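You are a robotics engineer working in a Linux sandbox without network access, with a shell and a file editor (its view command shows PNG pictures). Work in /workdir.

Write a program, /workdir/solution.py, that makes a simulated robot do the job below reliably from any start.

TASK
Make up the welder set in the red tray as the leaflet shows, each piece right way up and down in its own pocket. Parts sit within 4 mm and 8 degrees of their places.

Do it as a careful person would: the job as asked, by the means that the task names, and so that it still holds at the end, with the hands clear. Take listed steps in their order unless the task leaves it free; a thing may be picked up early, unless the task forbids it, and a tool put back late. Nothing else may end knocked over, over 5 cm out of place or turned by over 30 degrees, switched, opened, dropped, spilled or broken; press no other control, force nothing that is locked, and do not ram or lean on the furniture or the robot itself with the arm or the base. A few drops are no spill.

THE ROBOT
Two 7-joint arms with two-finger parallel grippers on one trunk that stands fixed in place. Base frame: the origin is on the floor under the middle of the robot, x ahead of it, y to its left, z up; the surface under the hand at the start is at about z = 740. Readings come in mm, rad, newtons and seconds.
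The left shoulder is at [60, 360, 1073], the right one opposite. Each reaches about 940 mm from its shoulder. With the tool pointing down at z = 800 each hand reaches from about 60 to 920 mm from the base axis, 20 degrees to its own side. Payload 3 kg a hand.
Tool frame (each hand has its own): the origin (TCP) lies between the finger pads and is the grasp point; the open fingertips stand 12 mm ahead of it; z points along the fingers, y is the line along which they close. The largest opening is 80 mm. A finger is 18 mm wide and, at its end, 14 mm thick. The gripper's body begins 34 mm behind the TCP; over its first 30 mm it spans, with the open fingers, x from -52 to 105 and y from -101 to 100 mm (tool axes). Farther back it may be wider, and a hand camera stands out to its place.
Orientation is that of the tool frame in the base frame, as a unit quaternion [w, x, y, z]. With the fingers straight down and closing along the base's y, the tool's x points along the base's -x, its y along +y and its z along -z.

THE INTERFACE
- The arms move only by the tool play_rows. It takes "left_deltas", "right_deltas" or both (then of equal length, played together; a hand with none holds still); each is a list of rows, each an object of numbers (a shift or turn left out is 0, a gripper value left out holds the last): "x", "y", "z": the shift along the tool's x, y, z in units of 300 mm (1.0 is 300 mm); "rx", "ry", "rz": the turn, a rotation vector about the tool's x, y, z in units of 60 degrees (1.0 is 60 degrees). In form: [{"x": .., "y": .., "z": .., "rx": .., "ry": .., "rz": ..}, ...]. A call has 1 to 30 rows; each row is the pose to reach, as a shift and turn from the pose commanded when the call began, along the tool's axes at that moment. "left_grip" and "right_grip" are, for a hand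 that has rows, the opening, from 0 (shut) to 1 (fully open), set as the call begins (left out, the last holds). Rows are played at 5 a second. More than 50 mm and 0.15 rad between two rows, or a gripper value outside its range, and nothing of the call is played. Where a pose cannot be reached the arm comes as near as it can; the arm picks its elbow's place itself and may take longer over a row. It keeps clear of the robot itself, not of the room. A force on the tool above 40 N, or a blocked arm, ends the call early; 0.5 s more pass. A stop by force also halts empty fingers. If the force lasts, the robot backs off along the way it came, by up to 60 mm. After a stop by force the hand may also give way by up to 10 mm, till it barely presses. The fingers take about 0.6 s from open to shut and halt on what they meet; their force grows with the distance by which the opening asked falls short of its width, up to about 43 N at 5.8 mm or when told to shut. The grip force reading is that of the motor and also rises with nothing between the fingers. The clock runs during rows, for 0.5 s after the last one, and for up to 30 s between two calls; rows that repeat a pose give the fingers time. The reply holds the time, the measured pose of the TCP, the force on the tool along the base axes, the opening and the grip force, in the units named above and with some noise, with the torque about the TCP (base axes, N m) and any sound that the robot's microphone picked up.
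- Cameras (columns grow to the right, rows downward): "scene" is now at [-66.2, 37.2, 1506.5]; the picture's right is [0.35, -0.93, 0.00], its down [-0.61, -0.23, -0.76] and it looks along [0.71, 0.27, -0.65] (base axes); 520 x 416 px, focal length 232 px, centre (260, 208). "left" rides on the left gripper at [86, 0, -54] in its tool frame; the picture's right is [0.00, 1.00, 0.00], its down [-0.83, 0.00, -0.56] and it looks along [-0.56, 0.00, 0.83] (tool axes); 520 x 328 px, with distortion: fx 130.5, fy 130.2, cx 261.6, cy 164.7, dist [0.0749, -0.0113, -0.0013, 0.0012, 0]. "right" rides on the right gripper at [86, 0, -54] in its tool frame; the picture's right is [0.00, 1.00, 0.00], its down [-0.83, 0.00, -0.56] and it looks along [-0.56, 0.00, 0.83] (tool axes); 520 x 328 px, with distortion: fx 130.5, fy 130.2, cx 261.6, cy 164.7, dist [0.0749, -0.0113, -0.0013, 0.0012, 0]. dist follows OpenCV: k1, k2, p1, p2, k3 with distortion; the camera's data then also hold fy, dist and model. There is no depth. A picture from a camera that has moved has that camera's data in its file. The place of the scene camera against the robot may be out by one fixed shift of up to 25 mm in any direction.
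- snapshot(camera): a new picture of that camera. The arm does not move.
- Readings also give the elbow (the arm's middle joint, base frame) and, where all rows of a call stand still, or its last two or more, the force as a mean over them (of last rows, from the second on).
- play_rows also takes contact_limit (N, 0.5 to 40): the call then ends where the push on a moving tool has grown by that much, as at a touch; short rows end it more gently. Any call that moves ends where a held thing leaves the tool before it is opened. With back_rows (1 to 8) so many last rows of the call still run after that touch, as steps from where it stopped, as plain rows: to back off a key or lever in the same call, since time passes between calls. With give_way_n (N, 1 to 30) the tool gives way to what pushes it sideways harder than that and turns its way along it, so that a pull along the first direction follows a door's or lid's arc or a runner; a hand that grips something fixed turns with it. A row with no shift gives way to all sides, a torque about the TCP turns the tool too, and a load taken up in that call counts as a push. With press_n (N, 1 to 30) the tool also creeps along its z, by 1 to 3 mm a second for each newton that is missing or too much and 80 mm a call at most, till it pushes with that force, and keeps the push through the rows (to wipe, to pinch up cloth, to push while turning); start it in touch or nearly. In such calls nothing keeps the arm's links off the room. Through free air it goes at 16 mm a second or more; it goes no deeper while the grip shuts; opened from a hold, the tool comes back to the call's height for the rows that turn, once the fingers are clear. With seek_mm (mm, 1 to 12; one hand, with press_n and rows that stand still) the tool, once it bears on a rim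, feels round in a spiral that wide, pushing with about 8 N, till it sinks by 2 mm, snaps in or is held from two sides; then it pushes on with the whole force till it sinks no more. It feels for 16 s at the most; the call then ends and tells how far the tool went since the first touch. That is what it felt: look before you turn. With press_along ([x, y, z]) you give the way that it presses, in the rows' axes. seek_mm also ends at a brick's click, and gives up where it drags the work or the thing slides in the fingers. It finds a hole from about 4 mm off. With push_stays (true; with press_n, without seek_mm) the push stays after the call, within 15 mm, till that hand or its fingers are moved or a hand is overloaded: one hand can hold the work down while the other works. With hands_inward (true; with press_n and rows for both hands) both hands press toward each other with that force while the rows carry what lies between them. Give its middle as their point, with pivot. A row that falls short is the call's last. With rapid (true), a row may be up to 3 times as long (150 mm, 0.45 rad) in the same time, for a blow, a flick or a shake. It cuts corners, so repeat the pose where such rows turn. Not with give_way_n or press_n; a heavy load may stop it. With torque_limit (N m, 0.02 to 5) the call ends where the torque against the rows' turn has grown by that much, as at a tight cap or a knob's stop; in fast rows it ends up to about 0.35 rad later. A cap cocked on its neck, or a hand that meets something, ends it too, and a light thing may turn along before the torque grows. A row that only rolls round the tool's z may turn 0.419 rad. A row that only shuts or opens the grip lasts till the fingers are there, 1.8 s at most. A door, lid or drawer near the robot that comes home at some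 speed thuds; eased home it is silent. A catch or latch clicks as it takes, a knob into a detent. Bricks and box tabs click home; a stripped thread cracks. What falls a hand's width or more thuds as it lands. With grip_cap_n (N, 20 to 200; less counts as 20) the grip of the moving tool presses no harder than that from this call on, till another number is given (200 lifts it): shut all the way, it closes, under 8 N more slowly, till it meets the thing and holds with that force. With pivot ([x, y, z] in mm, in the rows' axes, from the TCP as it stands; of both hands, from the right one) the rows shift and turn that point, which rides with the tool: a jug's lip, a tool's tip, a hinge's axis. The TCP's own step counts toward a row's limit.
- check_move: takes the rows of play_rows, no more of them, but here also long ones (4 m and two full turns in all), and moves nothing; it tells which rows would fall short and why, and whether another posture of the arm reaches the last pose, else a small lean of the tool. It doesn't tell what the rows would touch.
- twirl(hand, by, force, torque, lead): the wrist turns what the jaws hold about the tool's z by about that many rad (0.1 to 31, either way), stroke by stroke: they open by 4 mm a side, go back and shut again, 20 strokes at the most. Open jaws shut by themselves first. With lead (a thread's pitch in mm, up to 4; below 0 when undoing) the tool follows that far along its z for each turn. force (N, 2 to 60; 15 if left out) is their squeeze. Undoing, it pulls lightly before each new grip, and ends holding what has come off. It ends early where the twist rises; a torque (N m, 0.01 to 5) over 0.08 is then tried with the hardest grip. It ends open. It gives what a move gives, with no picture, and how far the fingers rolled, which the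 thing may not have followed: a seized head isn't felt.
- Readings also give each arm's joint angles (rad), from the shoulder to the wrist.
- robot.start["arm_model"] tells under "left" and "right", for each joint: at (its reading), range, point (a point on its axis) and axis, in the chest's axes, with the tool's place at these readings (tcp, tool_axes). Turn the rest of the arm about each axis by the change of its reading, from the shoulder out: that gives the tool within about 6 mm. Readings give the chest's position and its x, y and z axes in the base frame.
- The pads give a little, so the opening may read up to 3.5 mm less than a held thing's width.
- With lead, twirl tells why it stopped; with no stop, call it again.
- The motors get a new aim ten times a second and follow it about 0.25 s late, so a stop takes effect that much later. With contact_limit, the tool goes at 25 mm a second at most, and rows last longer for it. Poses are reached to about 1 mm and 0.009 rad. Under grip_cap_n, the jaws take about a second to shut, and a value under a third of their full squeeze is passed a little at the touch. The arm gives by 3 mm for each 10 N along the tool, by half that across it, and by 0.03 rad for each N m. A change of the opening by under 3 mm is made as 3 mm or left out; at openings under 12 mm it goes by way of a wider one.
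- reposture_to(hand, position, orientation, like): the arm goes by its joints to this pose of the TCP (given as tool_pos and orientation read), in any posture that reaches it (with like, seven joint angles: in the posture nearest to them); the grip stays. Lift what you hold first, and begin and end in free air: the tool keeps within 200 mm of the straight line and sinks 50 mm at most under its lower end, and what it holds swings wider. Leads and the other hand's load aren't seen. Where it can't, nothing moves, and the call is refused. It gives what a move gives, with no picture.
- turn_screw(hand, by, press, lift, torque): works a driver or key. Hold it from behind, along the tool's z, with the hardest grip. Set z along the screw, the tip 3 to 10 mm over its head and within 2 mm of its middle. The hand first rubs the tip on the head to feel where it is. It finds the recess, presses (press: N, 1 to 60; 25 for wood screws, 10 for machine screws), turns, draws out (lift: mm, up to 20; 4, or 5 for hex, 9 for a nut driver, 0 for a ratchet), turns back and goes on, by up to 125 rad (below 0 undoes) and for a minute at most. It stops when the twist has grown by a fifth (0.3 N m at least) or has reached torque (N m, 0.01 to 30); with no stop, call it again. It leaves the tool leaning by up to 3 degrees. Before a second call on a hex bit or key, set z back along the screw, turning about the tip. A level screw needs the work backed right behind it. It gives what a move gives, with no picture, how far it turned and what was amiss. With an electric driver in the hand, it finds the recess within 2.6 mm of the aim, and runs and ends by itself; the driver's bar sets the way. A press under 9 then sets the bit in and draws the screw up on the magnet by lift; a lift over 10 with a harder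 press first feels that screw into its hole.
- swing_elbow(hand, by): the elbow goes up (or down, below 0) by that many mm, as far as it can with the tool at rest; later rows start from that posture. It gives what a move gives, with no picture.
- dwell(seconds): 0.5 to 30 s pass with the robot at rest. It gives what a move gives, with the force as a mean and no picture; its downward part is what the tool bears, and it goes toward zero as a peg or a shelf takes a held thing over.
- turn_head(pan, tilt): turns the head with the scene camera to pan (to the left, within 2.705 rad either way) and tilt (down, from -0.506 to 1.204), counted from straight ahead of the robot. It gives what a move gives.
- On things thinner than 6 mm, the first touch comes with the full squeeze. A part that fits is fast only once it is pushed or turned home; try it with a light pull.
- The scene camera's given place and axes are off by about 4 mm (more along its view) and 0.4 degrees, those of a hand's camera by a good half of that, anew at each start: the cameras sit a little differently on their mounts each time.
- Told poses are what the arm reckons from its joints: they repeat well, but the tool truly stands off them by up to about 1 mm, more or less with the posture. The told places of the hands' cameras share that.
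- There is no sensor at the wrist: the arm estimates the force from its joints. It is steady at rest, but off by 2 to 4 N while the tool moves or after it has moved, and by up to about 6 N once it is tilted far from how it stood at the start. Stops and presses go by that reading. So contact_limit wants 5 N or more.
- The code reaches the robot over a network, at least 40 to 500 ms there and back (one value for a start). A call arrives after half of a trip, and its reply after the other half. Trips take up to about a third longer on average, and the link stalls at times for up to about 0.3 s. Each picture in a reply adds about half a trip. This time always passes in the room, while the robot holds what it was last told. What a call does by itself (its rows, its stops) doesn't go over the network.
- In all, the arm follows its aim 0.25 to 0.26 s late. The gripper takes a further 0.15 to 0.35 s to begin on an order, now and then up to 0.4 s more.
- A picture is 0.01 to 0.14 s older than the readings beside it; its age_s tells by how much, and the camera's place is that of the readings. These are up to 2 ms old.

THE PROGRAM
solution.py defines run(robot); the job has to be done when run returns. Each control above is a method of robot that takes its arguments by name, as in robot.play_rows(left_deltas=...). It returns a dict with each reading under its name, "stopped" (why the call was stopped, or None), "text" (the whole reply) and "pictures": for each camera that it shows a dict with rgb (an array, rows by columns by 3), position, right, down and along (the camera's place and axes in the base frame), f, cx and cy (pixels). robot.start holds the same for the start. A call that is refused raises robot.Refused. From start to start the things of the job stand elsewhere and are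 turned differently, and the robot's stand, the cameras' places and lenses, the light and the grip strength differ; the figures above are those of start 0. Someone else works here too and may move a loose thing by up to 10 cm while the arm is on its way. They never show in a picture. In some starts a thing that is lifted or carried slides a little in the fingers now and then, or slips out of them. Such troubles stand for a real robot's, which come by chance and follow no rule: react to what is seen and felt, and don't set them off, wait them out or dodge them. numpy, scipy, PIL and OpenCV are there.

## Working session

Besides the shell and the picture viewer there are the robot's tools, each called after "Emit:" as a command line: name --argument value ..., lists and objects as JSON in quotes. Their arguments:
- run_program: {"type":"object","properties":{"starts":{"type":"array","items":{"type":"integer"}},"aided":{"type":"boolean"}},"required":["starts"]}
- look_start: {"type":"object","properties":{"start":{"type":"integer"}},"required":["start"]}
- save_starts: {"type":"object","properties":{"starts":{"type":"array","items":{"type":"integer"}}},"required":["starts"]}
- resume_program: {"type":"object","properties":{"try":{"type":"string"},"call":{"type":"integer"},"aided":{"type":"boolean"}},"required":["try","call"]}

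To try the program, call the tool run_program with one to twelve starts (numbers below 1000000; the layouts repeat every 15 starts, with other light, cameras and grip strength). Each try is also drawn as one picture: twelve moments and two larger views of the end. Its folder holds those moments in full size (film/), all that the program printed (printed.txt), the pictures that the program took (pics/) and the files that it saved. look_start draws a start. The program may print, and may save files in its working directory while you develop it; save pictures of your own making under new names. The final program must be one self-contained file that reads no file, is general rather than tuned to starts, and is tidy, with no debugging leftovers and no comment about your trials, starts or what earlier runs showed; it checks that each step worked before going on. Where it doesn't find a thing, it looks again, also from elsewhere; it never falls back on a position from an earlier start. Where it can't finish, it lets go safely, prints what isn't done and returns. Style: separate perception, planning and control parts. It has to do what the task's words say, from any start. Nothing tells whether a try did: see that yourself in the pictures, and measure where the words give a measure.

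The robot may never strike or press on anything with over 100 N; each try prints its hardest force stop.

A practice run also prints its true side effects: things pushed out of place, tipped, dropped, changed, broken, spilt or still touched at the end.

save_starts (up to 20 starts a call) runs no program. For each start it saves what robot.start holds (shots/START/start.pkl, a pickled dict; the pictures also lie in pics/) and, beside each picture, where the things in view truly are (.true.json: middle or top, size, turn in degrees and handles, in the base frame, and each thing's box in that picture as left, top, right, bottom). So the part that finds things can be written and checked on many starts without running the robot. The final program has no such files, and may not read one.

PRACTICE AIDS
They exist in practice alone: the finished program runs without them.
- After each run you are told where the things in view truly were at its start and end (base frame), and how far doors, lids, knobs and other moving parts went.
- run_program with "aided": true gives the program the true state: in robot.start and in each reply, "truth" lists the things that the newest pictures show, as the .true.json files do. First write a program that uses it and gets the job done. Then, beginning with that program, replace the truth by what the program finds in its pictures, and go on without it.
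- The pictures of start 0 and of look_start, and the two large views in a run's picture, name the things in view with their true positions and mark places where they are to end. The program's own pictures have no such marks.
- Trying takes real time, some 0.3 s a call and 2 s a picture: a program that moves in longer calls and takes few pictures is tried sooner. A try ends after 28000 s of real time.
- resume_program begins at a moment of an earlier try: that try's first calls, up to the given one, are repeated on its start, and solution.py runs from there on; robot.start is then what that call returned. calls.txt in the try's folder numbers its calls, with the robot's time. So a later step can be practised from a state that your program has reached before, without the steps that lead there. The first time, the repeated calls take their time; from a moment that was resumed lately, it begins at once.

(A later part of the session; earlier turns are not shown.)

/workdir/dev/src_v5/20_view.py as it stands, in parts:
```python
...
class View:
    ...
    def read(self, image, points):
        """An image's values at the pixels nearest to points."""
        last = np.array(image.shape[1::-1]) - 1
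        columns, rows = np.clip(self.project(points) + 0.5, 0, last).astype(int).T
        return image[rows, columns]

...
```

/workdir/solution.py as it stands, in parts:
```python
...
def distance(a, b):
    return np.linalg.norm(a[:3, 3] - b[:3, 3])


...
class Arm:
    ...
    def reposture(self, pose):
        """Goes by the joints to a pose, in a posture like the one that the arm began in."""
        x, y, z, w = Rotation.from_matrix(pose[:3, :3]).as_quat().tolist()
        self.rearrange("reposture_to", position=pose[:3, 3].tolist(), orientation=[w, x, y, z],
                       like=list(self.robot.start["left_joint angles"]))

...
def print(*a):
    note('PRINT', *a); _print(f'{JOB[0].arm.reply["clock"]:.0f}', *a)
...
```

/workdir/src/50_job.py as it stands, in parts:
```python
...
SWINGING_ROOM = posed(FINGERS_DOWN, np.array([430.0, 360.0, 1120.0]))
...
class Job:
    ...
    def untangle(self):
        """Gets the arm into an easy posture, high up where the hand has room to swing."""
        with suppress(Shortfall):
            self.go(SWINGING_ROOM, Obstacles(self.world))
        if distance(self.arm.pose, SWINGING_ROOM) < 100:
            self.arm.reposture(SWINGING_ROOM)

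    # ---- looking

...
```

View /workdir/v/m1.png

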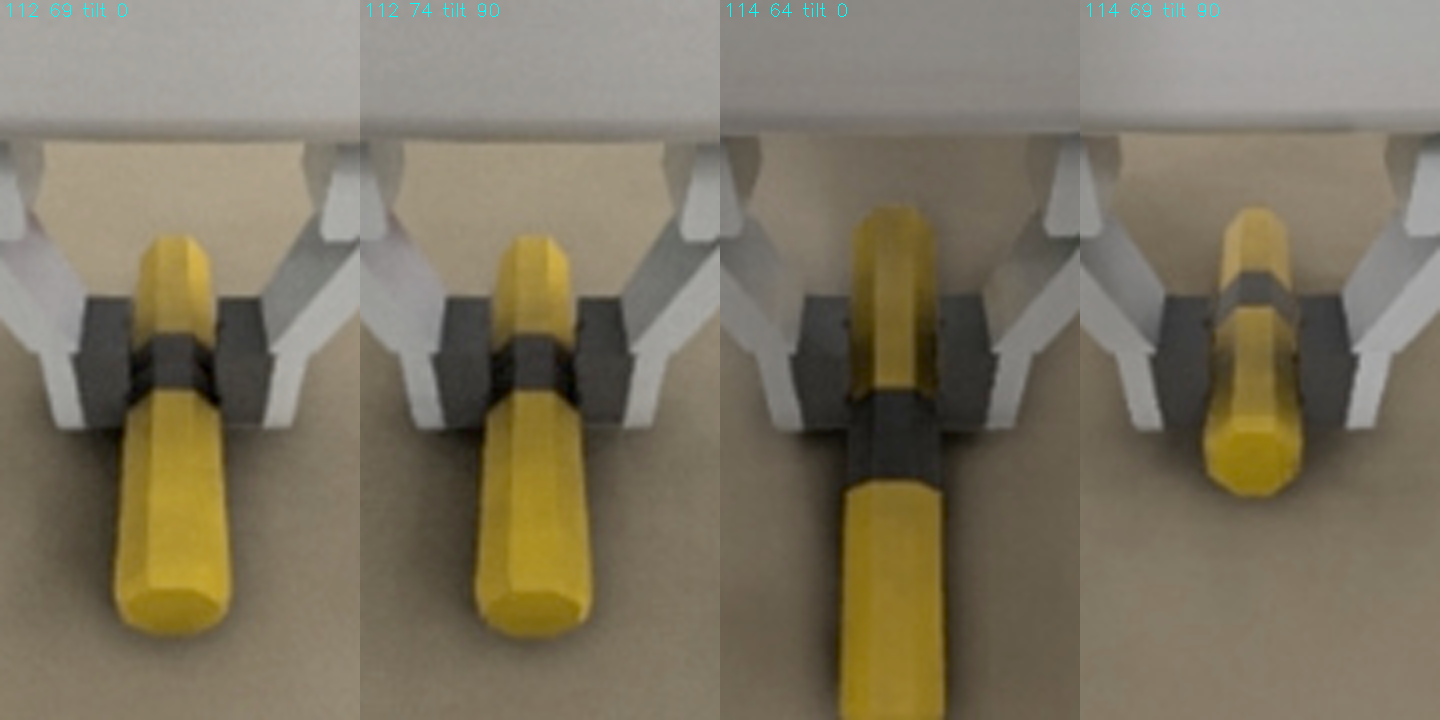

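```bash
cd /workdir && python3 - <<'E'
p='src/50_job.py'; s=open(p).read()
s=s.replace('''        if distance(self.arm.pose, SWINGING_ROOM) < 100:
            self.arm.reposture(SWINGING_ROOM)
''','''        if distance(self.arm.pose, SWINGING_ROOM) < 100:
            with suppress(Setback):
                self.arm.reposture(SWINGING_ROOM)
''',1)
open(p,'w').write(s)
E
dev/build.sh; awk 'length>100{print FILENAME": "FNR}' src/*.py; grep -n -i -E "start [0-9]|trial|debug|truth|open\(|pickle|earlier|TODO" solution.py; python3 - <<'E'
import ast,re,collections
src=open('/workdir/solution.py').read(); t=ast.parse(src)
names=collections.Counter(re.findall(r'\w+',src))
for n in ast.walk(t):
    if isinstance(n,(ast.FunctionDef,ast.ClassDef)) and names[n.name]<2 and not n.name.startswith('__') and n.name!='run': print('unused',n.name)
    if isinstance(n,ast.Name) and isinstance(n.ctx,ast.Store) and names[n.id]<2: print('unused var',n.id)
    if isinstance(n,ast.alias) and names[(n.asname or n.name)]<2: print('unused import',n.name)
E
rm -rf dev/src_v6; cp -r src dev/src_v6; cp solution.py dev/solution_v6_plain.py; grep -n '"""\|#' src/20_view.py src/25_find.py src/26_stray.py | cut -d: -f3- | cut -c1-110 | grep -v "=====" | head -80
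```

```text
2104 solution.py
unused on_table
# Perception, 1: pictures, and fitting a shape's edges to them
    """What is learnt about the hand camera while the program runs."""
        self.mount = mount              # its told pose in the tool's frame
        self.correction = np.eye(4)     # from its told pose to its true one
        self.slack = 6.0                # how far that may still be out
    """The direction in the camera's axes along which each pixel looks."""
    """One picture of the hand camera, with the pose and opening of the hand."""
        """The pixels that are off the picture's border and do not show the gripper."""
        """For each pixel the number of its colour in COLOURS, or -1 where it is not clear."""
        """The pixels that surely show the table."""
        """Pixels of points; those far outside the lens's field land outside the picture."""
        """An image's values at the pixels nearest to points."""
        """White-balanced colours at pixels; the table is about (1, 1, 1)."""
        """Which points are in the picture, clear of the gripper and of the given bodies.
        """
        """The pixels within the silhouettes of convex bodies."""
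        """Central projection onto a level plane, where silhouettes are easy to find."""
        """Indices of a convex body's corners along its silhouette, anticlockwise from above."""
        """Which points lie within the margin of a convex body's silhouette."""
    """Edge measurements along a shape's outline."""
    points: np.ndarray      # on the shape
    slopes: np.ndarray      # pixels that the edge moves outward for each mm a point moves
    misses: np.ndarray      # pixels that the picture's edge lies further out
    found: np.ndarray       # whether the picture has an edge there at all
    """Points along an outline's silhouette, and the direction it runs in at each."""
    """Looks for each outline of a shape within `reach` pixels of where the pose puts it."""
    """How each edge moves when its point moves by a twist in the axes of a frame."""
    """The step that best closes the misses, with outliers played down and a prior."""
    score: float        # the share of the outline in view that has an edge right on it
    count: int          # of outline points in view
    """Moves a shape, by twists in the axes of `frame`, until its edges meet the pictures'.
    """
    """How much of what the views should show of a piece above a floor has its colour."""
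    """Finds the camera's true place on the hand from views of the tray; gives the tray's pose."""
# Perception, 2: finding things, and mapping what else stands on the table
    """Indices into the table's grid."""
    """The cells under convex bodies."""
    """The commonest colour in front of the arm."""
    """For each cell, how well the views agree (up to 1) that there is this colour at height z.
    """
    """The poses on the table at which a shape's footprint best matches the evidence, best first."""
    """What is known about the table and the things on it."""
        self.loose = {}         # the pose of each piece that is found but not in its pocket
        self.lost = {}          # where each piece that has gone astray was last
        self.mishaps = []       # poses of the tool at which a step has gone wrong
        self.clutter = np.zeros(GRID_SHAPE, np.float32)     # heights of all else
        """Those of the leaflet and of the pieces, but for one."""
    """The heights of the table, the tray with its pockets, and the known things but one."""
    """The leaflet stands behind the tray and faces the robot."""
    """For each of some pieces of one kind, its fits wherever it might stand on the table."""
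    """Enters the pieces that stand on the table; each thing seen is one piece at most."""
    """Where the lines of sight through points meet the level z."""
    """Enters the heights at which no view sees through, away from the known things.
    """
# Perception, 3: finding a piece that has gone astray, however it lies
    """What some views show of a colour that the known things do not account for."""
        """Each pixel's say on points above the tray's top, and on those that it may hide.
        """
        """How far points are above what lies under them."""
        """How well points agree, up to 1, with being on such a thing."""
        """The middles of the things of about this size near a spot, likeliest first."""
    """Points spread over the main bodies of a piece, and the same a little way outside."""
    """Poses about a heap in which a piece fills the traces well, best first."""
    """Whether a piece looks much the same in two poses."""
    """The best fit of a piece that any of some poses at one place leads to, with either end up."""
    """What counts against a pose: hanging in the air, being off the table or amid the clutter."""
    """The likeliest fit of a piece near a spot."""
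    """The lost piece that the views show best, and its fit."""
```

Emit:
run_program --starts '[124,125,126,127,128,129,130,131,132,133,134,135]'

```text
start 124: the program ran to its end; ended at 525 s after 283 calls; force stops 0; side effects: none; picture: runs/041_start124/film.png
truly, at the start (base frame, mm): moulded set tray middle [604.0, 359.0, 752.0], turned -100.0 degrees; twenty millimetre socket die middle [806.0, 93.0, 754.0], turned 45.0 degrees; twenty millimetre spigot die middle [402.0, 218.0, 755.0], turned 157.0 degrees; twenty-five millimetre socket die middle [402.0, 61.0, 755.0], turned -16.0 degrees; twenty-five millimetre spigot die middle [744.0, 56.0, 756.0], turned 166.0 degrees; thirty-two millimetre socket die middle [590.0, 92.0, 756.0], turned 147.0 degrees; thirty-two millimetre spigot die middle [585.0, -3.0, 757.0], turned -139.0 degrees; forty millimetre socket die middle [305.0, 344.0, 758.0], turned 45.0 degrees; forty millimetre spigot die middle [496.0, 52.0, 759.0], turned -121.0 degrees; tested pipe welder middle [543.0, 628.0, 768.0], turned 2.0 degrees; welder stand middle [645.0, 780.0, 759.0], turned -69.0 degrees; wax marker middle [680.0, 857.0, 748.0], turned 96.0 degrees; round tape measure middle [487.0, 841.0, 751.0], turned 87.0 degrees; cartridge heater middle [675.0, -144.0, 776.0], turned -90.0 degrees; short spacer middle [657.0, -80.0, 747.0], turned -90.0 degrees; short spacer middle [605.0, -80.0, 747.0], turned -90.0 degrees
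truly, at the end (base frame, mm): moulded set tray middle [604.0, 359.0, 752.0], turned -100.0 degrees; twenty millimetre socket die middle [600.0, 495.0, 766.0], turned 74.0 degrees; twenty millimetre spigot die middle [542.0, 506.0, 769.0], turned 152.0 degrees; twenty-five millimetre socket die middle [592.0, 443.0, 767.0], turned -9.0 degrees; twenty-five millimetre spigot die middle [532.0, 452.0, 770.0], turned 164.0 degrees; thirty-two millimetre socket die middle [581.0, 381.0, 768.0], turned 143.0 degrees; thirty-two millimetre spigot die middle [522.0, 392.0, 771.0], turned -139.0 degrees; forty millimetre socket die middle [569.0, 312.0, 770.0], turned 77.0 degrees; forty millimetre spigot die middle [510.0, 323.0, 773.0], turned -118.0 degrees; tested pipe welder middle [661.0, 349.0, 776.0], turned -100.0 degrees; welder stand middle [524.0, 259.0, 769.0], turned -100.0 degrees; wax marker middle [517.0, 223.0, 765.0], turned 80.0 degrees; round tape measure middle [650.0, 460.0, 765.0], turned 91.0 degrees; leaflet middle [870.0, 385.0, 873.0], turned -90.0 degrees; mounting flange middle [515.0, -655.0, 747.0], turned -90.0 degrees; heat shield middle [510.0, -225.0, 747.0], turned -90.0 degrees
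The welder set is made up.

start 125: the program ran to its end; ended at 963 s after 449 calls; force stops 0; side effects: none; picture: runs/041_start125/film.png
truly, at the start (base frame, mm): moulded set tray middle [619.0, 361.0, 752.0], turned -84.0 degrees; twenty millimetre socket die middle [584.0, 94.0, 754.0], turned 68.0 degrees; twenty millimetre spigot die middle [415.0, 227.0, 755.0], turned 131.0 degrees; twenty-five millimetre socket die middle [355.0, 313.0, 755.0], turned 121.0 degrees; twenty-five millimetre spigot die middle [833.0, 76.0, 756.0], turned 101.0 degrees; thirty-two millimetre socket die middle [600.0, 27.0, 756.0], turned 105.0 degrees; thirty-two millimetre spigot die middle [452.0, 71.0, 757.0], turned 113.0 degrees; forty millimetre socket die middle [694.0, 141.0, 758.0], turned 0.0 degrees; forty millimetre spigot die middle [710.0, 67.0, 759.0], turned -20.0 degrees; tested pipe welder middle [609.0, 631.0, 768.0], turned 7.0 degrees; welder stand middle [576.0, 778.0, 759.0], turned -28.0 degrees; wax marker middle [712.0, 787.0, 748.0], turned 151.0 degrees; round tape measure middle [382.0, 577.0, 751.0], turned 118.0 degrees; cartridge heater middle [675.0, -144.0, 776.0], turned -90.0 degrees; short spacer middle [605.0, -80.0, 747.0], turned -90.0 degrees; short spacer middle [657.0, -80.0, 747.0], turned -90.0 degrees
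truly, at the end (base frame, mm): moulded set tray middle [619.0, 361.0, 752.0], turned -84.0 degrees; twenty millimetre socket die middle [577.0, 491.0, 766.0], turned 73.0 degrees; twenty millimetre spigot die middle [517.0, 485.0, 769.0], turned 138.0 degrees; twenty-five millimetre socket die middle [584.0, 437.0, 767.0], turned 113.0 degrees; twenty-five millimetre spigot die middle [523.0, 430.0, 770.0], turned -12.0 degrees; thirty-two millimetre socket die middle [589.0, 376.0, 768.0], turned 107.0 degrees; thirty-two millimetre spigot die middle [530.0, 370.0, 771.0], turned 107.0 degrees; forty millimetre socket die middle [597.0, 306.0, 770.0], turned -7.0 degrees; forty millimetre spigot die middle [538.0, 300.0, 773.0], turned -23.0 degrees; tested pipe welder middle [678.0, 367.0, 776.0], turned -84.0 degrees; welder stand middle [570.0, 243.0, 769.0], turned -84.0 degrees; wax marker middle [575.0, 206.0, 765.0], turned 97.0 degrees; round tape measure middle [636.0, 472.0, 765.0], turned 119.0 degrees; leaflet middle [874.0, 370.0, 873.0], turned -90.0 degrees; mounting flange middle [515.0, -655.0, 747.0], turned -90.0 degrees; heat shield middle [510.0, -225.0, 747.0], turned -90.0 degrees
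20 mm socket die: it slipped out of the fingers.
25 mm spigot die: it slipped out of the fingers.
25 mm spigot die: it slipped out of the fingers.
25 mm spigot die: there is no way to take it.
25 mm spigot die: it slipped out of the fingers.
The welder set is made up.

start 126: the program ran to its end; ended at 608 s after 312 calls; force stops 0; side effects: none; picture: runs/041_start126/film.png
truly, at the start (base frame, mm): moulded set tray middle [485.0, 375.0, 752.0], turned 161.0 degrees; twenty millimetre socket die middle [401.0, 129.0, 754.0], turned 33.0 degrees; twenty millimetre spigot die middle [659.0, -18.0, 755.0], turned 123.0 degrees; twenty-five millimetre socket die middle [369.0, 45.0, 755.0], turned 45.0 degrees; twenty-five millimetre spigot die middle [769.0, 96.0, 756.0], turned 147.0 degrees; thirty-two millimetre socket die middle [756.0, -35.0, 756.0], turned -26.0 degrees; thirty-two millimetre spigot die middle [515.0, 146.0, 757.0], turned -49.0 degrees; forty millimetre socket die middle [531.0, 69.0, 758.0], turned -151.0 degrees; forty millimetre spigot die middle [701.0, 97.0, 759.0], turned -171.0 degrees; tested pipe welder middle [548.0, 665.0, 768.0], turned 1.0 degrees; welder stand middle [811.0, 759.0, 759.0], turned -152.0 degrees; wax marker middle [696.0, 791.0, 748.0], turned 0.0 degrees; round tape measure middle [566.0, 796.0, 751.0], turned 96.0 degrees; ceramic spacer middle [500.0, -95.0, 752.0], turned -90.0 degrees; ceramic spacer middle [552.0, -95.0, 752.0], turned -90.0 degrees; short spacer middle [605.0, -80.0, 747.0], turned -90.0 degrees
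truly, at the end (base frame, mm): moulded set tray middle [485.0, 375.0, 752.0], turned 161.0 degrees; twenty millimetre socket die middle [620.0, 356.0, 766.0], turned 32.0 degrees; twenty millimetre spigot die middle [640.0, 413.0, 769.0], turned 129.0 degrees; twenty-five millimetre socket die middle [569.0, 374.0, 767.0], turned 41.0 degrees; twenty-five millimetre spigot die middle [589.0, 432.0, 770.0], turned 144.0 degrees; thirty-two millimetre socket die middle [510.0, 395.0, 768.0], turned 6.0 degrees; thirty-two millimetre spigot die middle [531.0, 452.0, 771.0], turned -46.0 degrees; forty millimetre socket die middle [445.0, 418.0, 770.0], turned -154.0 degrees; forty millimetre spigot die middle [465.0, 475.0, 773.0], turned -169.0 degrees; tested pipe welder middle [465.0, 320.0, 776.0], turned 161.0 degrees; welder stand middle [401.0, 470.0, 769.0], turned 161.0 degrees; wax marker middle [365.0, 484.0, 765.0], turned -19.0 degrees; round tape measure middle [578.0, 312.0, 765.0], turned 101.0 degrees; leaflet middle [844.0, 360.0, 873.0], turned -90.0 degrees; mounting flange middle [515.0, -655.0, 747.0], turned -90.0 degrees; heat shield middle [510.0, -225.0, 747.0], turned -90.0 degrees
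25 mm socket die: it has slid in the fingers.
20 mm spigot die: it has slid in the fingers.
25 mm spigot die: it has slid in the fingers.
The welder set is made up.

start 127: the program ran to its end; ended at 616 s after 294 calls; force stops 0; side effects: none; picture: runs/041_start127/film.png
truly, at the start (base frame, mm): moulded set tray middle [540.0, 411.0, 752.0], turned -170.0 degrees; twenty millimetre socket die middle [555.0, 134.0, 754.0], turned 141.0 degrees; twenty millimetre spigot die middle [613.0, 36.0, 755.0], turned -142.0 degrees; twenty-five millimetre socket die middle [625.0, 151.0, 755.0], turned -14.0 degrees; twenty-five millimetre spigot die middle [347.0, 152.0, 756.0], turned -111.0 degrees; thirty-two millimetre socket die middle [715.0, -11.0, 756.0], turned 125.0 degrees; thirty-two millimetre spigot die middle [519.0, -46.0, 757.0], turned 21.0 degrees; forty millimetre socket die middle [865.0, 62.0, 758.0], turned 4.0 degrees; forty millimetre spigot die middle [552.0, 215.0, 759.0], turned -165.0 degrees; tested pipe welder middle [711.0, 773.0, 768.0], turned -101.0 degrees; welder stand middle [293.0, 671.0, 759.0], turned -21.0 degrees; wax marker middle [425.0, 738.0, 748.0], turned -120.0 degrees; round tape measure middle [291.0, 510.0, 751.0], turned -165.0 degrees; ceramic spacer middle [500.0, -95.0, 752.0], turned -90.0 degrees; ceramic spacer middle [552.0, -95.0, 752.0], turned -90.0 degrees; short spacer middle [605.0, -80.0, 747.0], turned -90.0 degrees
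truly, at the end (base frame, mm): moulded set tray middle [540.0, 411.0, 752.0], turned -170.0 degrees; twenty millimetre socket die middle [667.0, 461.0, 766.0], turned 138.0 degrees; twenty millimetre spigot die middle [656.0, 521.0, 769.0], turned -148.0 degrees; twenty-five millimetre socket die middle [613.0, 452.0, 767.0], turned -7.0 degrees; twenty-five millimetre spigot die middle [603.0, 511.0, 770.0], turned -106.0 degrees; thirty-two millimetre socket die middle [552.0, 441.0, 768.0], turned 119.0 degrees; thirty-two millimetre spigot die middle [541.0, 500.0, 771.0], turned 16.0 degrees; forty millimetre socket die middle [483.0, 427.0, 770.0], turned 25.0 degrees; forty millimetre spigot die middle [473.0, 487.0, 773.0], turned -169.0 degrees; tested pipe welder middle [550.0, 353.0, 776.0], turned -170.0 degrees; welder stand middle [419.0, 451.0, 769.0], turned 10.0 degrees; wax marker middle [382.0, 444.0, 765.0], turned -170.0 degrees; round tape measure middle [652.0, 402.0, 765.0], turned 99.0 degrees; leaflet middle [861.0, 350.0, 873.0], turned -92.0 degrees; mounting flange middle [515.0, -655.0, 747.0], turned -90.0 degrees; heat shield middle [510.0, -225.0, 747.0], turned -90.0 degrees
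40 mm socket die: it has slid in the fingers.
40 mm socket die: it has slid in the fingers.
The welder set is made up.

start 128: the program ran to its end; ended at 554 s after 288 calls; force stops 0; side effects: none; picture: runs/041_start128/film.png
truly, at the start (base frame, mm): moulded set tray middle [654.0, 424.0, 752.0], turned -87.0 degrees; twenty millimetre socket die middle [719.0, 112.0, 754.0], turned -171.0 degrees; twenty millimetre spigot die middle [705.0, 15.0, 755.0], turned 116.0 degrees; twenty-five millimetre socket die middle [574.0, 88.0, 755.0], turned 118.0 degrees; twenty-five millimetre spigot die middle [853.0, 113.0, 756.0], turned 129.0 degrees; thirty-two millimetre socket die middle [565.0, 177.0, 756.0], turned -101.0 degrees; thirty-two millimetre spigot die middle [646.0, 148.0, 757.0], turned -20.0 degrees; forty millimetre socket die middle [372.0, 294.0, 758.0], turned 110.0 degrees; forty millimetre spigot die middle [784.0, 158.0, 759.0], turned 27.0 degrees; tested pipe welder middle [647.0, 668.0, 768.0], turned 2.0 degrees; welder stand middle [629.0, 867.0, 759.0], turned 91.0 degrees; wax marker middle [866.0, 724.0, 748.0], turned -87.0 degrees; round tape measure middle [348.0, 603.0, 751.0], turned 48.0 degrees; ceramic spacer middle [550.0, -45.0, 752.0], turned -90.0 degrees; ceramic spacer middle [602.0, -45.0, 752.0], turned -90.0 degrees; short spacer middle [655.0, -30.0, 747.0], turned -90.0 degrees
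truly, at the end (base frame, mm): moulded set tray middle [654.0, 424.0, 752.0], turned -86.0 degrees; twenty millimetre socket die middle [617.0, 556.0, 766.0], turned -172.0 degrees; twenty millimetre spigot die middle [558.0, 554.0, 769.0], turned 121.0 degrees; twenty-five millimetre socket die middle [621.0, 503.0, 767.0], turned 115.0 degrees; twenty-five millimetre spigot die middle [561.0, 499.0, 770.0], turned 178.0 degrees; thirty-two millimetre socket die middle [625.0, 441.0, 768.0], turned -95.0 degrees; thirty-two millimetre spigot die middle [565.0, 437.0, 771.0], turned -20.0 degrees; forty millimetre socket die middle [629.0, 372.0, 770.0], turned 116.0 degrees; forty millimetre spigot die middle [570.0, 367.0, 773.0], turned 30.0 degrees; tested pipe welder middle [712.0, 427.0, 776.0], turned -87.0 degrees; welder stand middle [598.0, 309.0, 769.0], turned 93.0 degrees; wax marker middle [602.0, 272.0, 765.0], turned -86.0 degrees; round tape measure middle [675.0, 535.0, 765.0], turned 44.0 degrees; leaflet middle [924.0, 420.0, 873.0], turned -90.0 degrees; mounting flange middle [565.0, -605.0, 747.0], turned -90.0 degrees
The welder set is made up.

start 129: the program ran to its end; ended at 2091 s after 693 calls; force stops 0; side effects: none; picture: runs/041_start129/film.png
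truly, at the start (base frame, mm): moulded set tray middle [600.0, 412.0, 752.0], turned -92.0 degrees; twenty millimetre socket die middle [706.0, 199.0, 754.0], turned 171.0 degrees; twenty millimetre spigot die middle [809.0, 73.0, 755.0], turned -139.0 degrees; twenty-five millimetre socket die middle [677.0, 135.0, 755.0], turned -69.0 degrees; twenty-five millimetre spigot die middle [518.0, 107.0, 756.0], turned 131.0 degrees; thirty-two millimetre socket die middle [323.0, 52.0, 756.0], turned 125.0 degrees; thirty-two millimetre spigot die middle [427.0, 62.0, 757.0], turned -122.0 degrees; forty millimetre socket die middle [404.0, 261.0, 758.0], turned -176.0 degrees; forty millimetre spigot die middle [573.0, 198.0, 759.0], turned -94.0 degrees; tested pipe welder middle [606.0, 655.0, 768.0], turned -3.0 degrees; welder stand middle [573.0, 846.0, 759.0], turned 14.0 degrees; wax marker middle [762.0, 827.0, 748.0], turned -51.0 degrees; round tape measure middle [309.0, 489.0, 751.0], turned -94.0 degrees; ceramic spacer middle [500.0, -45.0, 752.0], turned -90.0 degrees; ceramic spacer middle [552.0, -45.0, 752.0], turned -90.0 degrees; short spacer middle [605.0, -30.0, 747.0], turned -90.0 degrees
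truly, at the end (base frame, mm): moulded set tray middle [600.0, 413.0, 752.0], turned -92.0 degrees; twenty millimetre socket die middle [577.0, 548.0, 766.0], turned 178.0 degrees; twenty millimetre spigot die middle [892.0, 22.0, 755.0], turned -137.0 degrees; twenty-five millimetre socket die middle [574.0, 494.0, 767.0], turned -66.0 degrees; twenty-five millimetre spigot die middle [515.0, 495.0, 770.0], turned 131.0 degrees; thirty-two millimetre socket die middle [573.0, 431.0, 768.0], turned 124.0 degrees; thirty-two millimetre spigot die middle [514.0, 432.0, 771.0], turned -117.0 degrees; forty millimetre socket die middle [571.0, 361.0, 770.0], turned -177.0 degrees; forty millimetre spigot die middle [511.0, 363.0, 773.0], turned -79.0 degrees; tested pipe welder middle [659.0, 410.0, 776.0], turned -92.0 degrees; welder stand middle [535.0, 302.0, 769.0], turned 88.0 degrees; wax marker middle [535.0, 266.0, 765.0], turned 88.0 degrees; round tape measure middle [632.0, 519.0, 765.0], turned -88.0 degrees; leaflet middle [868.0, 415.0, 873.0], turned -91.0 degrees; mounting flange middle [515.0, -605.0, 747.0], turned -90.0 degrees
20 mm spigot die: something has been moved.
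20 mm spigot die: there is no way to take it.
20 mm spigot die: there is no way to take it.
20 mm spigot die: there is no way to take it.
20 mm spigot die: there is no way to take it.
20 mm spigot die: there is no way to take it.
20 mm spigot die: there is no way to take it.
20 mm spigot die: there is no way to take it.
20 mm spigot die: there is no way to take it.
20 mm spigot die: there is no way to take it.
20 mm spigot die: there is no way to take it.
20 mm spigot die: there is no way to take it.
20 mm spigot die: there is no way to take it.
20 mm spigot die: there is no way to take it.
20 mm spigot die: there is no way to take it.
20 mm spigot die: there is no way to take it.
20 mm spigot die: there is no way to take it.
20 mm spigot die: there is no way to take it.
20 mm spigot die: there is no way to take it.
20 mm spigot die: there is no way to take it.
20 mm spigot die: there is no way to take it.
20 mm spigot die: there is no way to take it.
20 mm spigot die: there is no way to take it.
20 mm spigot die: there is no way to take it.
20 mm spigot die: there is no way to take it.
20 mm spigot die: there is no way to take it.
20 mm spigot die: there is no way to take it.
20 mm spigot die: there is no way to take it.
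20 mm spigot die: there is no way to take it.
20 mm spigot die: there is no way to take it.
20 mm spigot die: there is no way to take it.
20 mm spigot die: there is no way to take it.
20 mm spigot die: there is no way to take it.
20 mm spigot die: there is no way to take it.
20 mm spigot die: there is no way to take it.
20 mm spigot die: there is no way to take it.
20 mm spigot die: there is no way to take it.
20 mm spigot die: there is no way to take it.
20 mm spigot die: there is no way to take it.
20 mm spigot die: there is no way to take it.
20 mm spigot die: there is no way to take it.
20 mm spigot die: there is no way to take it.
20 mm spigot die: there is no way to take it.
20 mm spigot die: there is no way to take it.
20 mm spigot die: there is no way to take it.
20 mm spigot die: there is no way to take it.
20 mm spigot die: there is no way to take it.
20 mm spigot die: there is no way to take it.
Not done: 20 mm spigot die.

start 130: the program ran to its end; ended at 513 s after 291 calls; force stops 0; side effects: none; picture: runs/041_start130/film.png
truly, at the start (base frame, mm): moulded set tray middle [627.0, 347.0, 752.0], turned -93.0 degrees; twenty millimetre socket die middle [294.0, 96.0, 754.0], turned -34.0 degrees; twenty millimetre spigot die middle [495.0, 17.0, 755.0], turned 73.0 degrees; twenty-five millimetre socket die middle [410.0, 102.0, 755.0], turned 172.0 degrees; twenty-five millimetre spigot die middle [424.0, 209.0, 756.0], turned 74.0 degrees; thirty-two millimetre socket die middle [681.0, 115.0, 756.0], turned 16.0 degrees; thirty-two millimetre spigot die middle [537.0, 76.0, 757.0], turned 10.0 degrees; forty millimetre socket die middle [853.0, 19.0, 758.0], turned -142.0 degrees; forty millimetre spigot die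 middle [622.0, 5.0, 759.0], turned 123.0 degrees; tested pipe welder middle [606.0, 601.0, 768.0], turned 1.0 degrees; welder stand middle [799.0, 706.0, 759.0], turned -77.0 degrees; wax marker middle [495.0, 733.0, 748.0], turned -28.0 degrees; round tape measure middle [400.0, 614.0, 751.0], turned -8.0 degrees; ceramic spacer middle [500.0, -95.0, 752.0], turned -90.0 degrees; ceramic spacer middle [552.0, -95.0, 752.0], turned -90.0 degrees; short spacer middle [605.0, -80.0, 747.0], turned -90.0 degrees
truly, at the end (base frame, mm): moulded set tray middle [627.0, 347.0, 752.0], turned -93.0 degrees; twenty millimetre socket die middle [607.0, 483.0, 766.0], turned -40.0 degrees; twenty millimetre spigot die middle [547.0, 487.0, 769.0], turned 67.0 degrees; twenty-five millimetre socket die middle [604.0, 429.0, 767.0], turned 166.0 degrees; twenty-five millimetre spigot die middle [544.0, 433.0, 770.0], turned 69.0 degrees; thirty-two millimetre socket die middle [601.0, 367.0, 768.0], turned 20.0 degrees; thirty-two millimetre spigot die middle [540.0, 371.0, 771.0], turned 6.0 degrees; forty millimetre socket die middle [596.0, 297.0, 770.0], turned -80.0 degrees; forty millimetre spigot die middle [536.0, 300.0, 773.0], turned 119.0 degrees; tested pipe welder middle [686.0, 343.0, 776.0], turned -93.0 degrees; welder stand middle [560.0, 239.0, 769.0], turned -93.0 degrees; wax marker middle [558.0, 202.0, 765.0], turned -93.0 degrees; round tape measure middle [662.0, 454.0, 765.0], turned -14.0 degrees; leaflet middle [875.0, 398.0, 873.0], turned -91.0 degrees; mounting flange middle [515.0, -655.0, 747.0], turned -90.0 degrees; heat shield middle [510.0, -225.0, 747.0], turned -90.0 degrees
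The welder set is made up.

start 131: the program ran to its end; ended at 706 s after 321 calls; force stops 0; side effects: none; picture: runs/041_start131/film.png
truly, at the start (base frame, mm): moulded set tray middle [627.0, 346.0, 752.0], turned -93.0 degrees; twenty millimetre socket die middle [664.0, 116.0, 754.0], turned 104.0 degrees; twenty millimetre spigot die middle [351.0, 151.0, 755.0], turned -34.0 degrees; twenty-five millimetre socket die middle [520.0, 39.0, 755.0], turned 33.0 degrees; twenty-five millimetre spigot die middle [775.0, 108.0, 756.0], turned 153.0 degrees; thirty-two millimetre socket die middle [780.0, -11.0, 756.0], turned 134.0 degrees; thirty-two millimetre spigot die middle [448.0, 194.0, 757.0], turned -28.0 degrees; forty millimetre socket die middle [533.0, -43.0, 758.0], turned 5.0 degrees; forty millimetre spigot die middle [411.0, 105.0, 759.0], turned -95.0 degrees; tested pipe welder middle [598.0, 619.0, 768.0], turned -179.0 degrees; welder stand middle [520.0, 829.0, 759.0], turned 17.0 degrees; wax marker middle [781.0, 809.0, 748.0], turned 4.0 degrees; round tape measure middle [398.0, 445.0, 751.0], turned -149.0 degrees; ceramic spacer middle [500.0, -95.0, 752.0], turned -90.0 degrees; ceramic spacer middle [552.0, -95.0, 752.0], turned -90.0 degrees; short spacer middle [605.0, -80.0, 747.0], turned -90.0 degrees
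truly, at the end (base frame, mm): moulded set tray middle [603.0, 394.0, 752.0], turned -94.0 degrees; twenty millimetre socket die middle [586.0, 529.0, 766.0], turned 103.0 degrees; twenty millimetre spigot die middle [527.0, 535.0, 769.0], turned -28.0 degrees; twenty-five millimetre socket die middle [583.0, 476.0, 767.0], turned 27.0 degrees; twenty-five millimetre spigot die middle [523.0, 480.0, 770.0], turned 158.0 degrees; thirty-two millimetre socket die middle [578.0, 413.0, 768.0], turned 172.0 degrees; thirty-two millimetre spigot die middle [519.0, 418.0, 771.0], turned -26.0 degrees; forty millimetre socket die middle [573.0, 344.0, 770.0], turned 4.0 degrees; forty millimetre spigot die middle [513.0, 349.0, 773.0], turned -95.0 degrees; tested pipe welder middle [662.0, 390.0, 776.0], turned -95.0 degrees; welder stand middle [534.0, 287.0, 769.0], turned 86.0 degrees; wax marker middle [531.0, 251.0, 765.0], turned 86.0 degrees; round tape measure middle [640.0, 499.0, 765.0], turned -143.0 degrees; leaflet middle [879.0, 359.0, 873.0], turned -90.0 degrees; mounting flange middle [515.0, -655.0, 747.0], turned -90.0 degrees; heat shield middle [510.0, -225.0, 747.0], turned -90.0 degrees
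20 mm socket die: the tray has been moved.
20 mm socket die: it has slid in the fingers.
25 mm spigot die: it has slid in the fingers.
40 mm spigot die: it slipped out of the fingers.
The welder set is made up.

start 132: the program ran to its end; ended at 627 s after 305 calls; force stops 0; side effects: none; picture: runs/041_start132/film.png
truly, at the start (base frame, mm): moulded set tray middle [620.0, 366.0, 752.0], turned -93.0 degrees; twenty millimetre socket die middle [806.0, 70.0, 754.0], turned -109.0 degrees; twenty millimetre spigot die middle [423.0, 186.0, 755.0], turned 167.0 degrees; twenty-five millimetre socket die middle [452.0, 16.0, 755.0], turned -80.0 degrees; twenty-five millimetre spigot die middle [694.0, 2.0, 756.0], turned 69.0 degrees; thirty-two millimetre socket die middle [316.0, 279.0, 756.0], turned -125.0 degrees; thirty-two millimetre spigot die middle [481.0, 156.0, 757.0], turned 11.0 degrees; forty millimetre socket die middle [702.0, 113.0, 758.0], turned 46.0 degrees; forty millimetre spigot die middle [597.0, 104.0, 759.0], turned 41.0 degrees; tested pipe welder middle [599.0, 640.0, 768.0], turned 1.0 degrees; welder stand middle [672.0, 866.0, 759.0], turned -93.0 degrees; wax marker middle [774.0, 798.0, 748.0], turned -147.0 degrees; round tape measure middle [607.0, 788.0, 751.0], turned 32.0 degrees; ceramic spacer middle [500.0, -95.0, 752.0], turned -90.0 degrees; ceramic spacer middle [552.0, -95.0, 752.0], turned -90.0 degrees; short spacer middle [605.0, -80.0, 747.0], turned -90.0 degrees
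truly, at the end (base frame, mm): moulded set tray middle [621.0, 366.0, 752.0], turned -93.0 degrees; twenty millimetre socket die middle [602.0, 501.0, 766.0], turned -29.0 degrees; twenty millimetre spigot die middle [541.0, 506.0, 769.0], turned 175.0 degrees; twenty-five millimetre socket die middle [598.0, 447.0, 767.0], turned -72.0 degrees; twenty-five millimetre spigot die middle [539.0, 452.0, 770.0], turned 68.0 degrees; thirty-two millimetre socket die middle [595.0, 385.0, 768.0], turned -150.0 degrees; thirty-two millimetre spigot die middle [535.0, 389.0, 771.0], turned 17.0 degrees; forty millimetre socket die middle [592.0, 315.0, 770.0], turned 51.0 degrees; forty millimetre spigot die middle [530.0, 319.0, 773.0], turned 38.0 degrees; tested pipe welder middle [680.0, 363.0, 776.0], turned -93.0 degrees; welder stand middle [554.0, 258.0, 769.0], turned -93.0 degrees; wax marker middle [552.0, 221.0, 765.0], turned -94.0 degrees; round tape measure middle [655.0, 473.0, 765.0], turned 28.0 degrees; leaflet middle [874.0, 380.0, 873.0], turned -91.0 degrees; mounting flange middle [515.0, -655.0, 747.0], turned -90.0 degrees; heat shield middle [510.0, -225.0, 747.0], turned -90.0 degrees
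20 mm socket die: the fingers did not shut on it.
The welder set is made up.

start 133: the program ran to its end; ended at 571 s after 306 calls; force stops 0; side effects: none; picture: runs/041_start133/film.png
truly, at the start (base frame, mm): moulded set tray middle [555.0, 380.0, 752.0], turned -86.0 degrees; twenty millimetre socket die middle [719.0, -38.0, 754.0], turned -110.0 degrees; twenty millimetre spigot die middle [329.0, 269.0, 755.0], turned 1.0 degrees; twenty-five millimetre socket die middle [678.0, 150.0, 755.0], turned -149.0 degrees; twenty-five millimetre spigot die middle [599.0, -27.0, 756.0], turned -67.0 degrees; thirty-two millimetre socket die middle [653.0, 46.0, 756.0], turned 163.0 degrees; thirty-two millimetre spigot die middle [448.0, 63.0, 757.0], turned -127.0 degrees; forty millimetre socket die middle [443.0, -24.0, 758.0], turned -87.0 degrees; forty millimetre spigot die middle [527.0, 93.0, 759.0], turned 41.0 degrees; tested pipe welder middle [620.0, 630.0, 768.0], turned 0.0 degrees; welder stand middle [534.0, 798.0, 759.0], turned 163.0 degrees; wax marker middle [666.0, 767.0, 748.0], turned 36.0 degrees; round tape measure middle [401.0, 647.0, 751.0], turned 126.0 degrees; ceramic spacer middle [500.0, -95.0, 752.0], turned -90.0 degrees; ceramic spacer middle [552.0, -95.0, 752.0], turned -90.0 degrees; short spacer middle [605.0, -80.0, 747.0], turned -90.0 degrees
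truly, at the end (base frame, mm): moulded set tray middle [555.0, 380.0, 752.0], turned -85.0 degrees; twenty millimetre socket die middle [519.0, 512.0, 766.0], turned -111.0 degrees; twenty millimetre spigot die middle [458.0, 508.0, 769.0], turned 5.0 degrees; twenty-five millimetre socket die middle [523.0, 458.0, 767.0], turned -151.0 degrees; twenty-five millimetre spigot die middle [463.0, 453.0, 770.0], turned -71.0 degrees; thirty-two millimetre socket die middle [527.0, 395.0, 768.0], turned 170.0 degrees; thirty-two millimetre spigot die middle [468.0, 392.0, 771.0], turned -130.0 degrees; forty millimetre socket die middle [533.0, 326.0, 770.0], turned -90.0 degrees; forty millimetre spigot die middle [473.0, 321.0, 773.0], turned 48.0 degrees; tested pipe welder middle [615.0, 385.0, 776.0], turned -86.0 degrees; welder stand middle [503.0, 264.0, 769.0], turned 95.0 degrees; wax marker middle [506.0, 227.0, 765.0], turned 94.0 degrees; round tape measure middle [576.0, 490.0, 765.0], turned 121.0 degrees; leaflet middle [879.0, 343.0, 873.0], turned -90.0 degrees; mounting flange middle [515.0, -655.0, 747.0], turned -90.0 degrees; heat shield middle [510.0, -225.0, 747.0], turned -90.0 degrees
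20 mm socket die: it slipped out of the fingers.
25 mm spigot die: it slipped out of the fingers.
The welder set is made up.

start 134: the program ran to its end; ended at 576 s after 297 calls; force stops 0; side effects: none; picture: runs/041_start134/film.png
truly, at the start (base frame, mm): moulded set tray middle [577.0, 388.0, 752.0], turned -91.0 degrees; twenty millimetre socket die middle [660.0, 89.0, 754.0], turned 72.0 degrees; twenty millimetre spigot die middle [710.0, 9.0, 755.0], turned 107.0 degrees; twenty-five millimetre socket die middle [585.0, 135.0, 755.0], turned -76.0 degrees; twenty-five millimetre spigot die middle [516.0, 187.0, 756.0], turned 74.0 degrees; thirty-two millimetre socket die middle [809.0, 56.0, 756.0], turned 10.0 degrees; thirty-two millimetre spigot die middle [631.0, 25.0, 757.0], turned 76.0 degrees; forty millimetre socket die middle [328.0, 331.0, 758.0], turned 49.0 degrees; forty millimetre spigot die middle [734.0, 96.0, 759.0], turned -87.0 degrees; tested pipe welder middle [731.0, 684.0, 768.0], turned 177.0 degrees; welder stand middle [827.0, 785.0, 759.0], turned -89.0 degrees; wax marker middle [563.0, 785.0, 748.0], turned 75.0 degrees; round tape measure middle [397.0, 709.0, 751.0], turned 142.0 degrees; ceramic spacer middle [500.0, -95.0, 752.0], turned -90.0 degrees; ceramic spacer middle [552.0, -95.0, 752.0], turned -90.0 degrees; short spacer middle [605.0, -80.0, 747.0], turned -90.0 degrees
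truly, at the end (base frame, mm): moulded set tray middle [577.0, 388.0, 752.0], turned -90.0 degrees; twenty millimetre socket die middle [550.0, 522.0, 766.0], turned 66.0 degrees; twenty millimetre spigot die middle [490.0, 523.0, 769.0], turned 111.0 degrees; twenty-five millimetre socket die middle [550.0, 468.0, 767.0], turned -72.0 degrees; twenty-five millimetre spigot die middle [490.0, 468.0, 770.0], turned 79.0 degrees; thirty-two millimetre socket die middle [549.0, 406.0, 768.0], turned 37.0 degrees; thirty-two millimetre spigot die middle [489.0, 407.0, 771.0], turned 84.0 degrees; forty millimetre socket die middle [549.0, 336.0, 770.0], turned 17.0 degrees; forty millimetre spigot die middle [490.0, 337.0, 773.0], turned -83.0 degrees; tested pipe welder middle [637.0, 388.0, 776.0], turned -90.0 degrees; welder stand middle [515.0, 277.0, 769.0], turned -90.0 degrees; wax marker middle [515.0, 240.0, 765.0], turned 90.0 degrees; round tape measure middle [607.0, 496.0, 765.0], turned 143.0 degrees; leaflet middle [849.0, 372.0, 873.0], turned -84.0 degrees; mounting flange middle [515.0, -655.0, 747.0], turned -90.0 degrees; heat shield middle [510.0, -225.0, 747.0], turned -90.0 degrees
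The welder set is made up.

start 135: the program ran to its end; ended at 819 s after 380 calls; force stops 0; side effects: none; picture: runs/041_start135/film.png
truly, at the start (base frame, mm): moulded set tray middle [610.0, 371.0, 752.0], turned -89.0 degrees; twenty millimetre socket die middle [726.0, -5.0, 754.0], turned 95.0 degrees; twenty millimetre spigot die middle [435.0, 377.0, 755.0], turned -40.0 degrees; twenty-five millimetre socket die middle [528.0, 54.0, 755.0], turned -78.0 degrees; twenty-five millimetre spigot die middle [817.0, 90.0, 756.0], turned 130.0 degrees; thirty-two millimetre socket die middle [666.0, 155.0, 756.0], turned -28.0 degrees; thirty-two millimetre spigot die middle [433.0, 226.0, 757.0], turned -45.0 degrees; forty millimetre socket die middle [447.0, 108.0, 758.0], turned -118.0 degrees; forty millimetre spigot die middle [499.0, -17.0, 759.0], turned 162.0 degrees; tested pipe welder middle [743.0, 669.0, 768.0], turned -1.0 degrees; welder stand middle [456.0, 745.0, 759.0], turned -58.0 degrees; wax marker middle [785.0, 796.0, 748.0], turned -86.0 degrees; round tape measure middle [350.0, 475.0, 751.0], turned -47.0 degrees; ceramic spacer middle [500.0, -95.0, 752.0], turned -90.0 degrees; ceramic spacer middle [552.0, -95.0, 752.0], turned -90.0 degrees; short spacer middle [605.0, -80.0, 747.0], turned -90.0 degrees
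truly, at the end (base frame, mm): moulded set tray middle [610.0, 370.0, 752.0], turned -89.0 degrees; twenty millimetre socket die middle [580.0, 503.0, 766.0], turned 91.0 degrees; twenty millimetre spigot die middle [521.0, 502.0, 769.0], turned -43.0 degrees; twenty-five millimetre socket die middle [582.0, 449.0, 767.0], turned -4.0 degrees; twenty-five millimetre spigot die middle [521.0, 448.0, 770.0], turned 146.0 degrees; thirty-two millimetre socket die middle [582.0, 387.0, 768.0], turned -25.0 degrees; thirty-two millimetre spigot die middle [522.0, 387.0, 771.0], turned -54.0 degrees; forty millimetre socket die middle [584.0, 317.0, 770.0], turned -117.0 degrees; forty millimetre spigot die middle [524.0, 317.0, 773.0], turned 166.0 degrees; tested pipe welder middle [669.0, 371.0, 776.0], turned -89.0 degrees; welder stand middle [550.0, 257.0, 769.0], turned -89.0 degrees; wax marker middle [551.0, 220.0, 765.0], turned -89.0 degrees; round tape measure middle [636.0, 478.0, 765.0], turned -40.0 degrees; leaflet middle [859.0, 373.0, 873.0], turned -88.0 degrees; mounting flange middle [515.0, -655.0, 747.0], turned -90.0 degrees; heat shield middle [510.0, -225.0, 747.0], turned -90.0 degrees
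25 mm socket die: it slipped out of the fingers.
25 mm socket die: it has slid in the fingers.
32 mm spigot die: it slipped out of the fingers.
32 mm spigot die: it slipped out of the fingers.
pipe welder: it slipped out of the fingers.
The welder set is made up.
```

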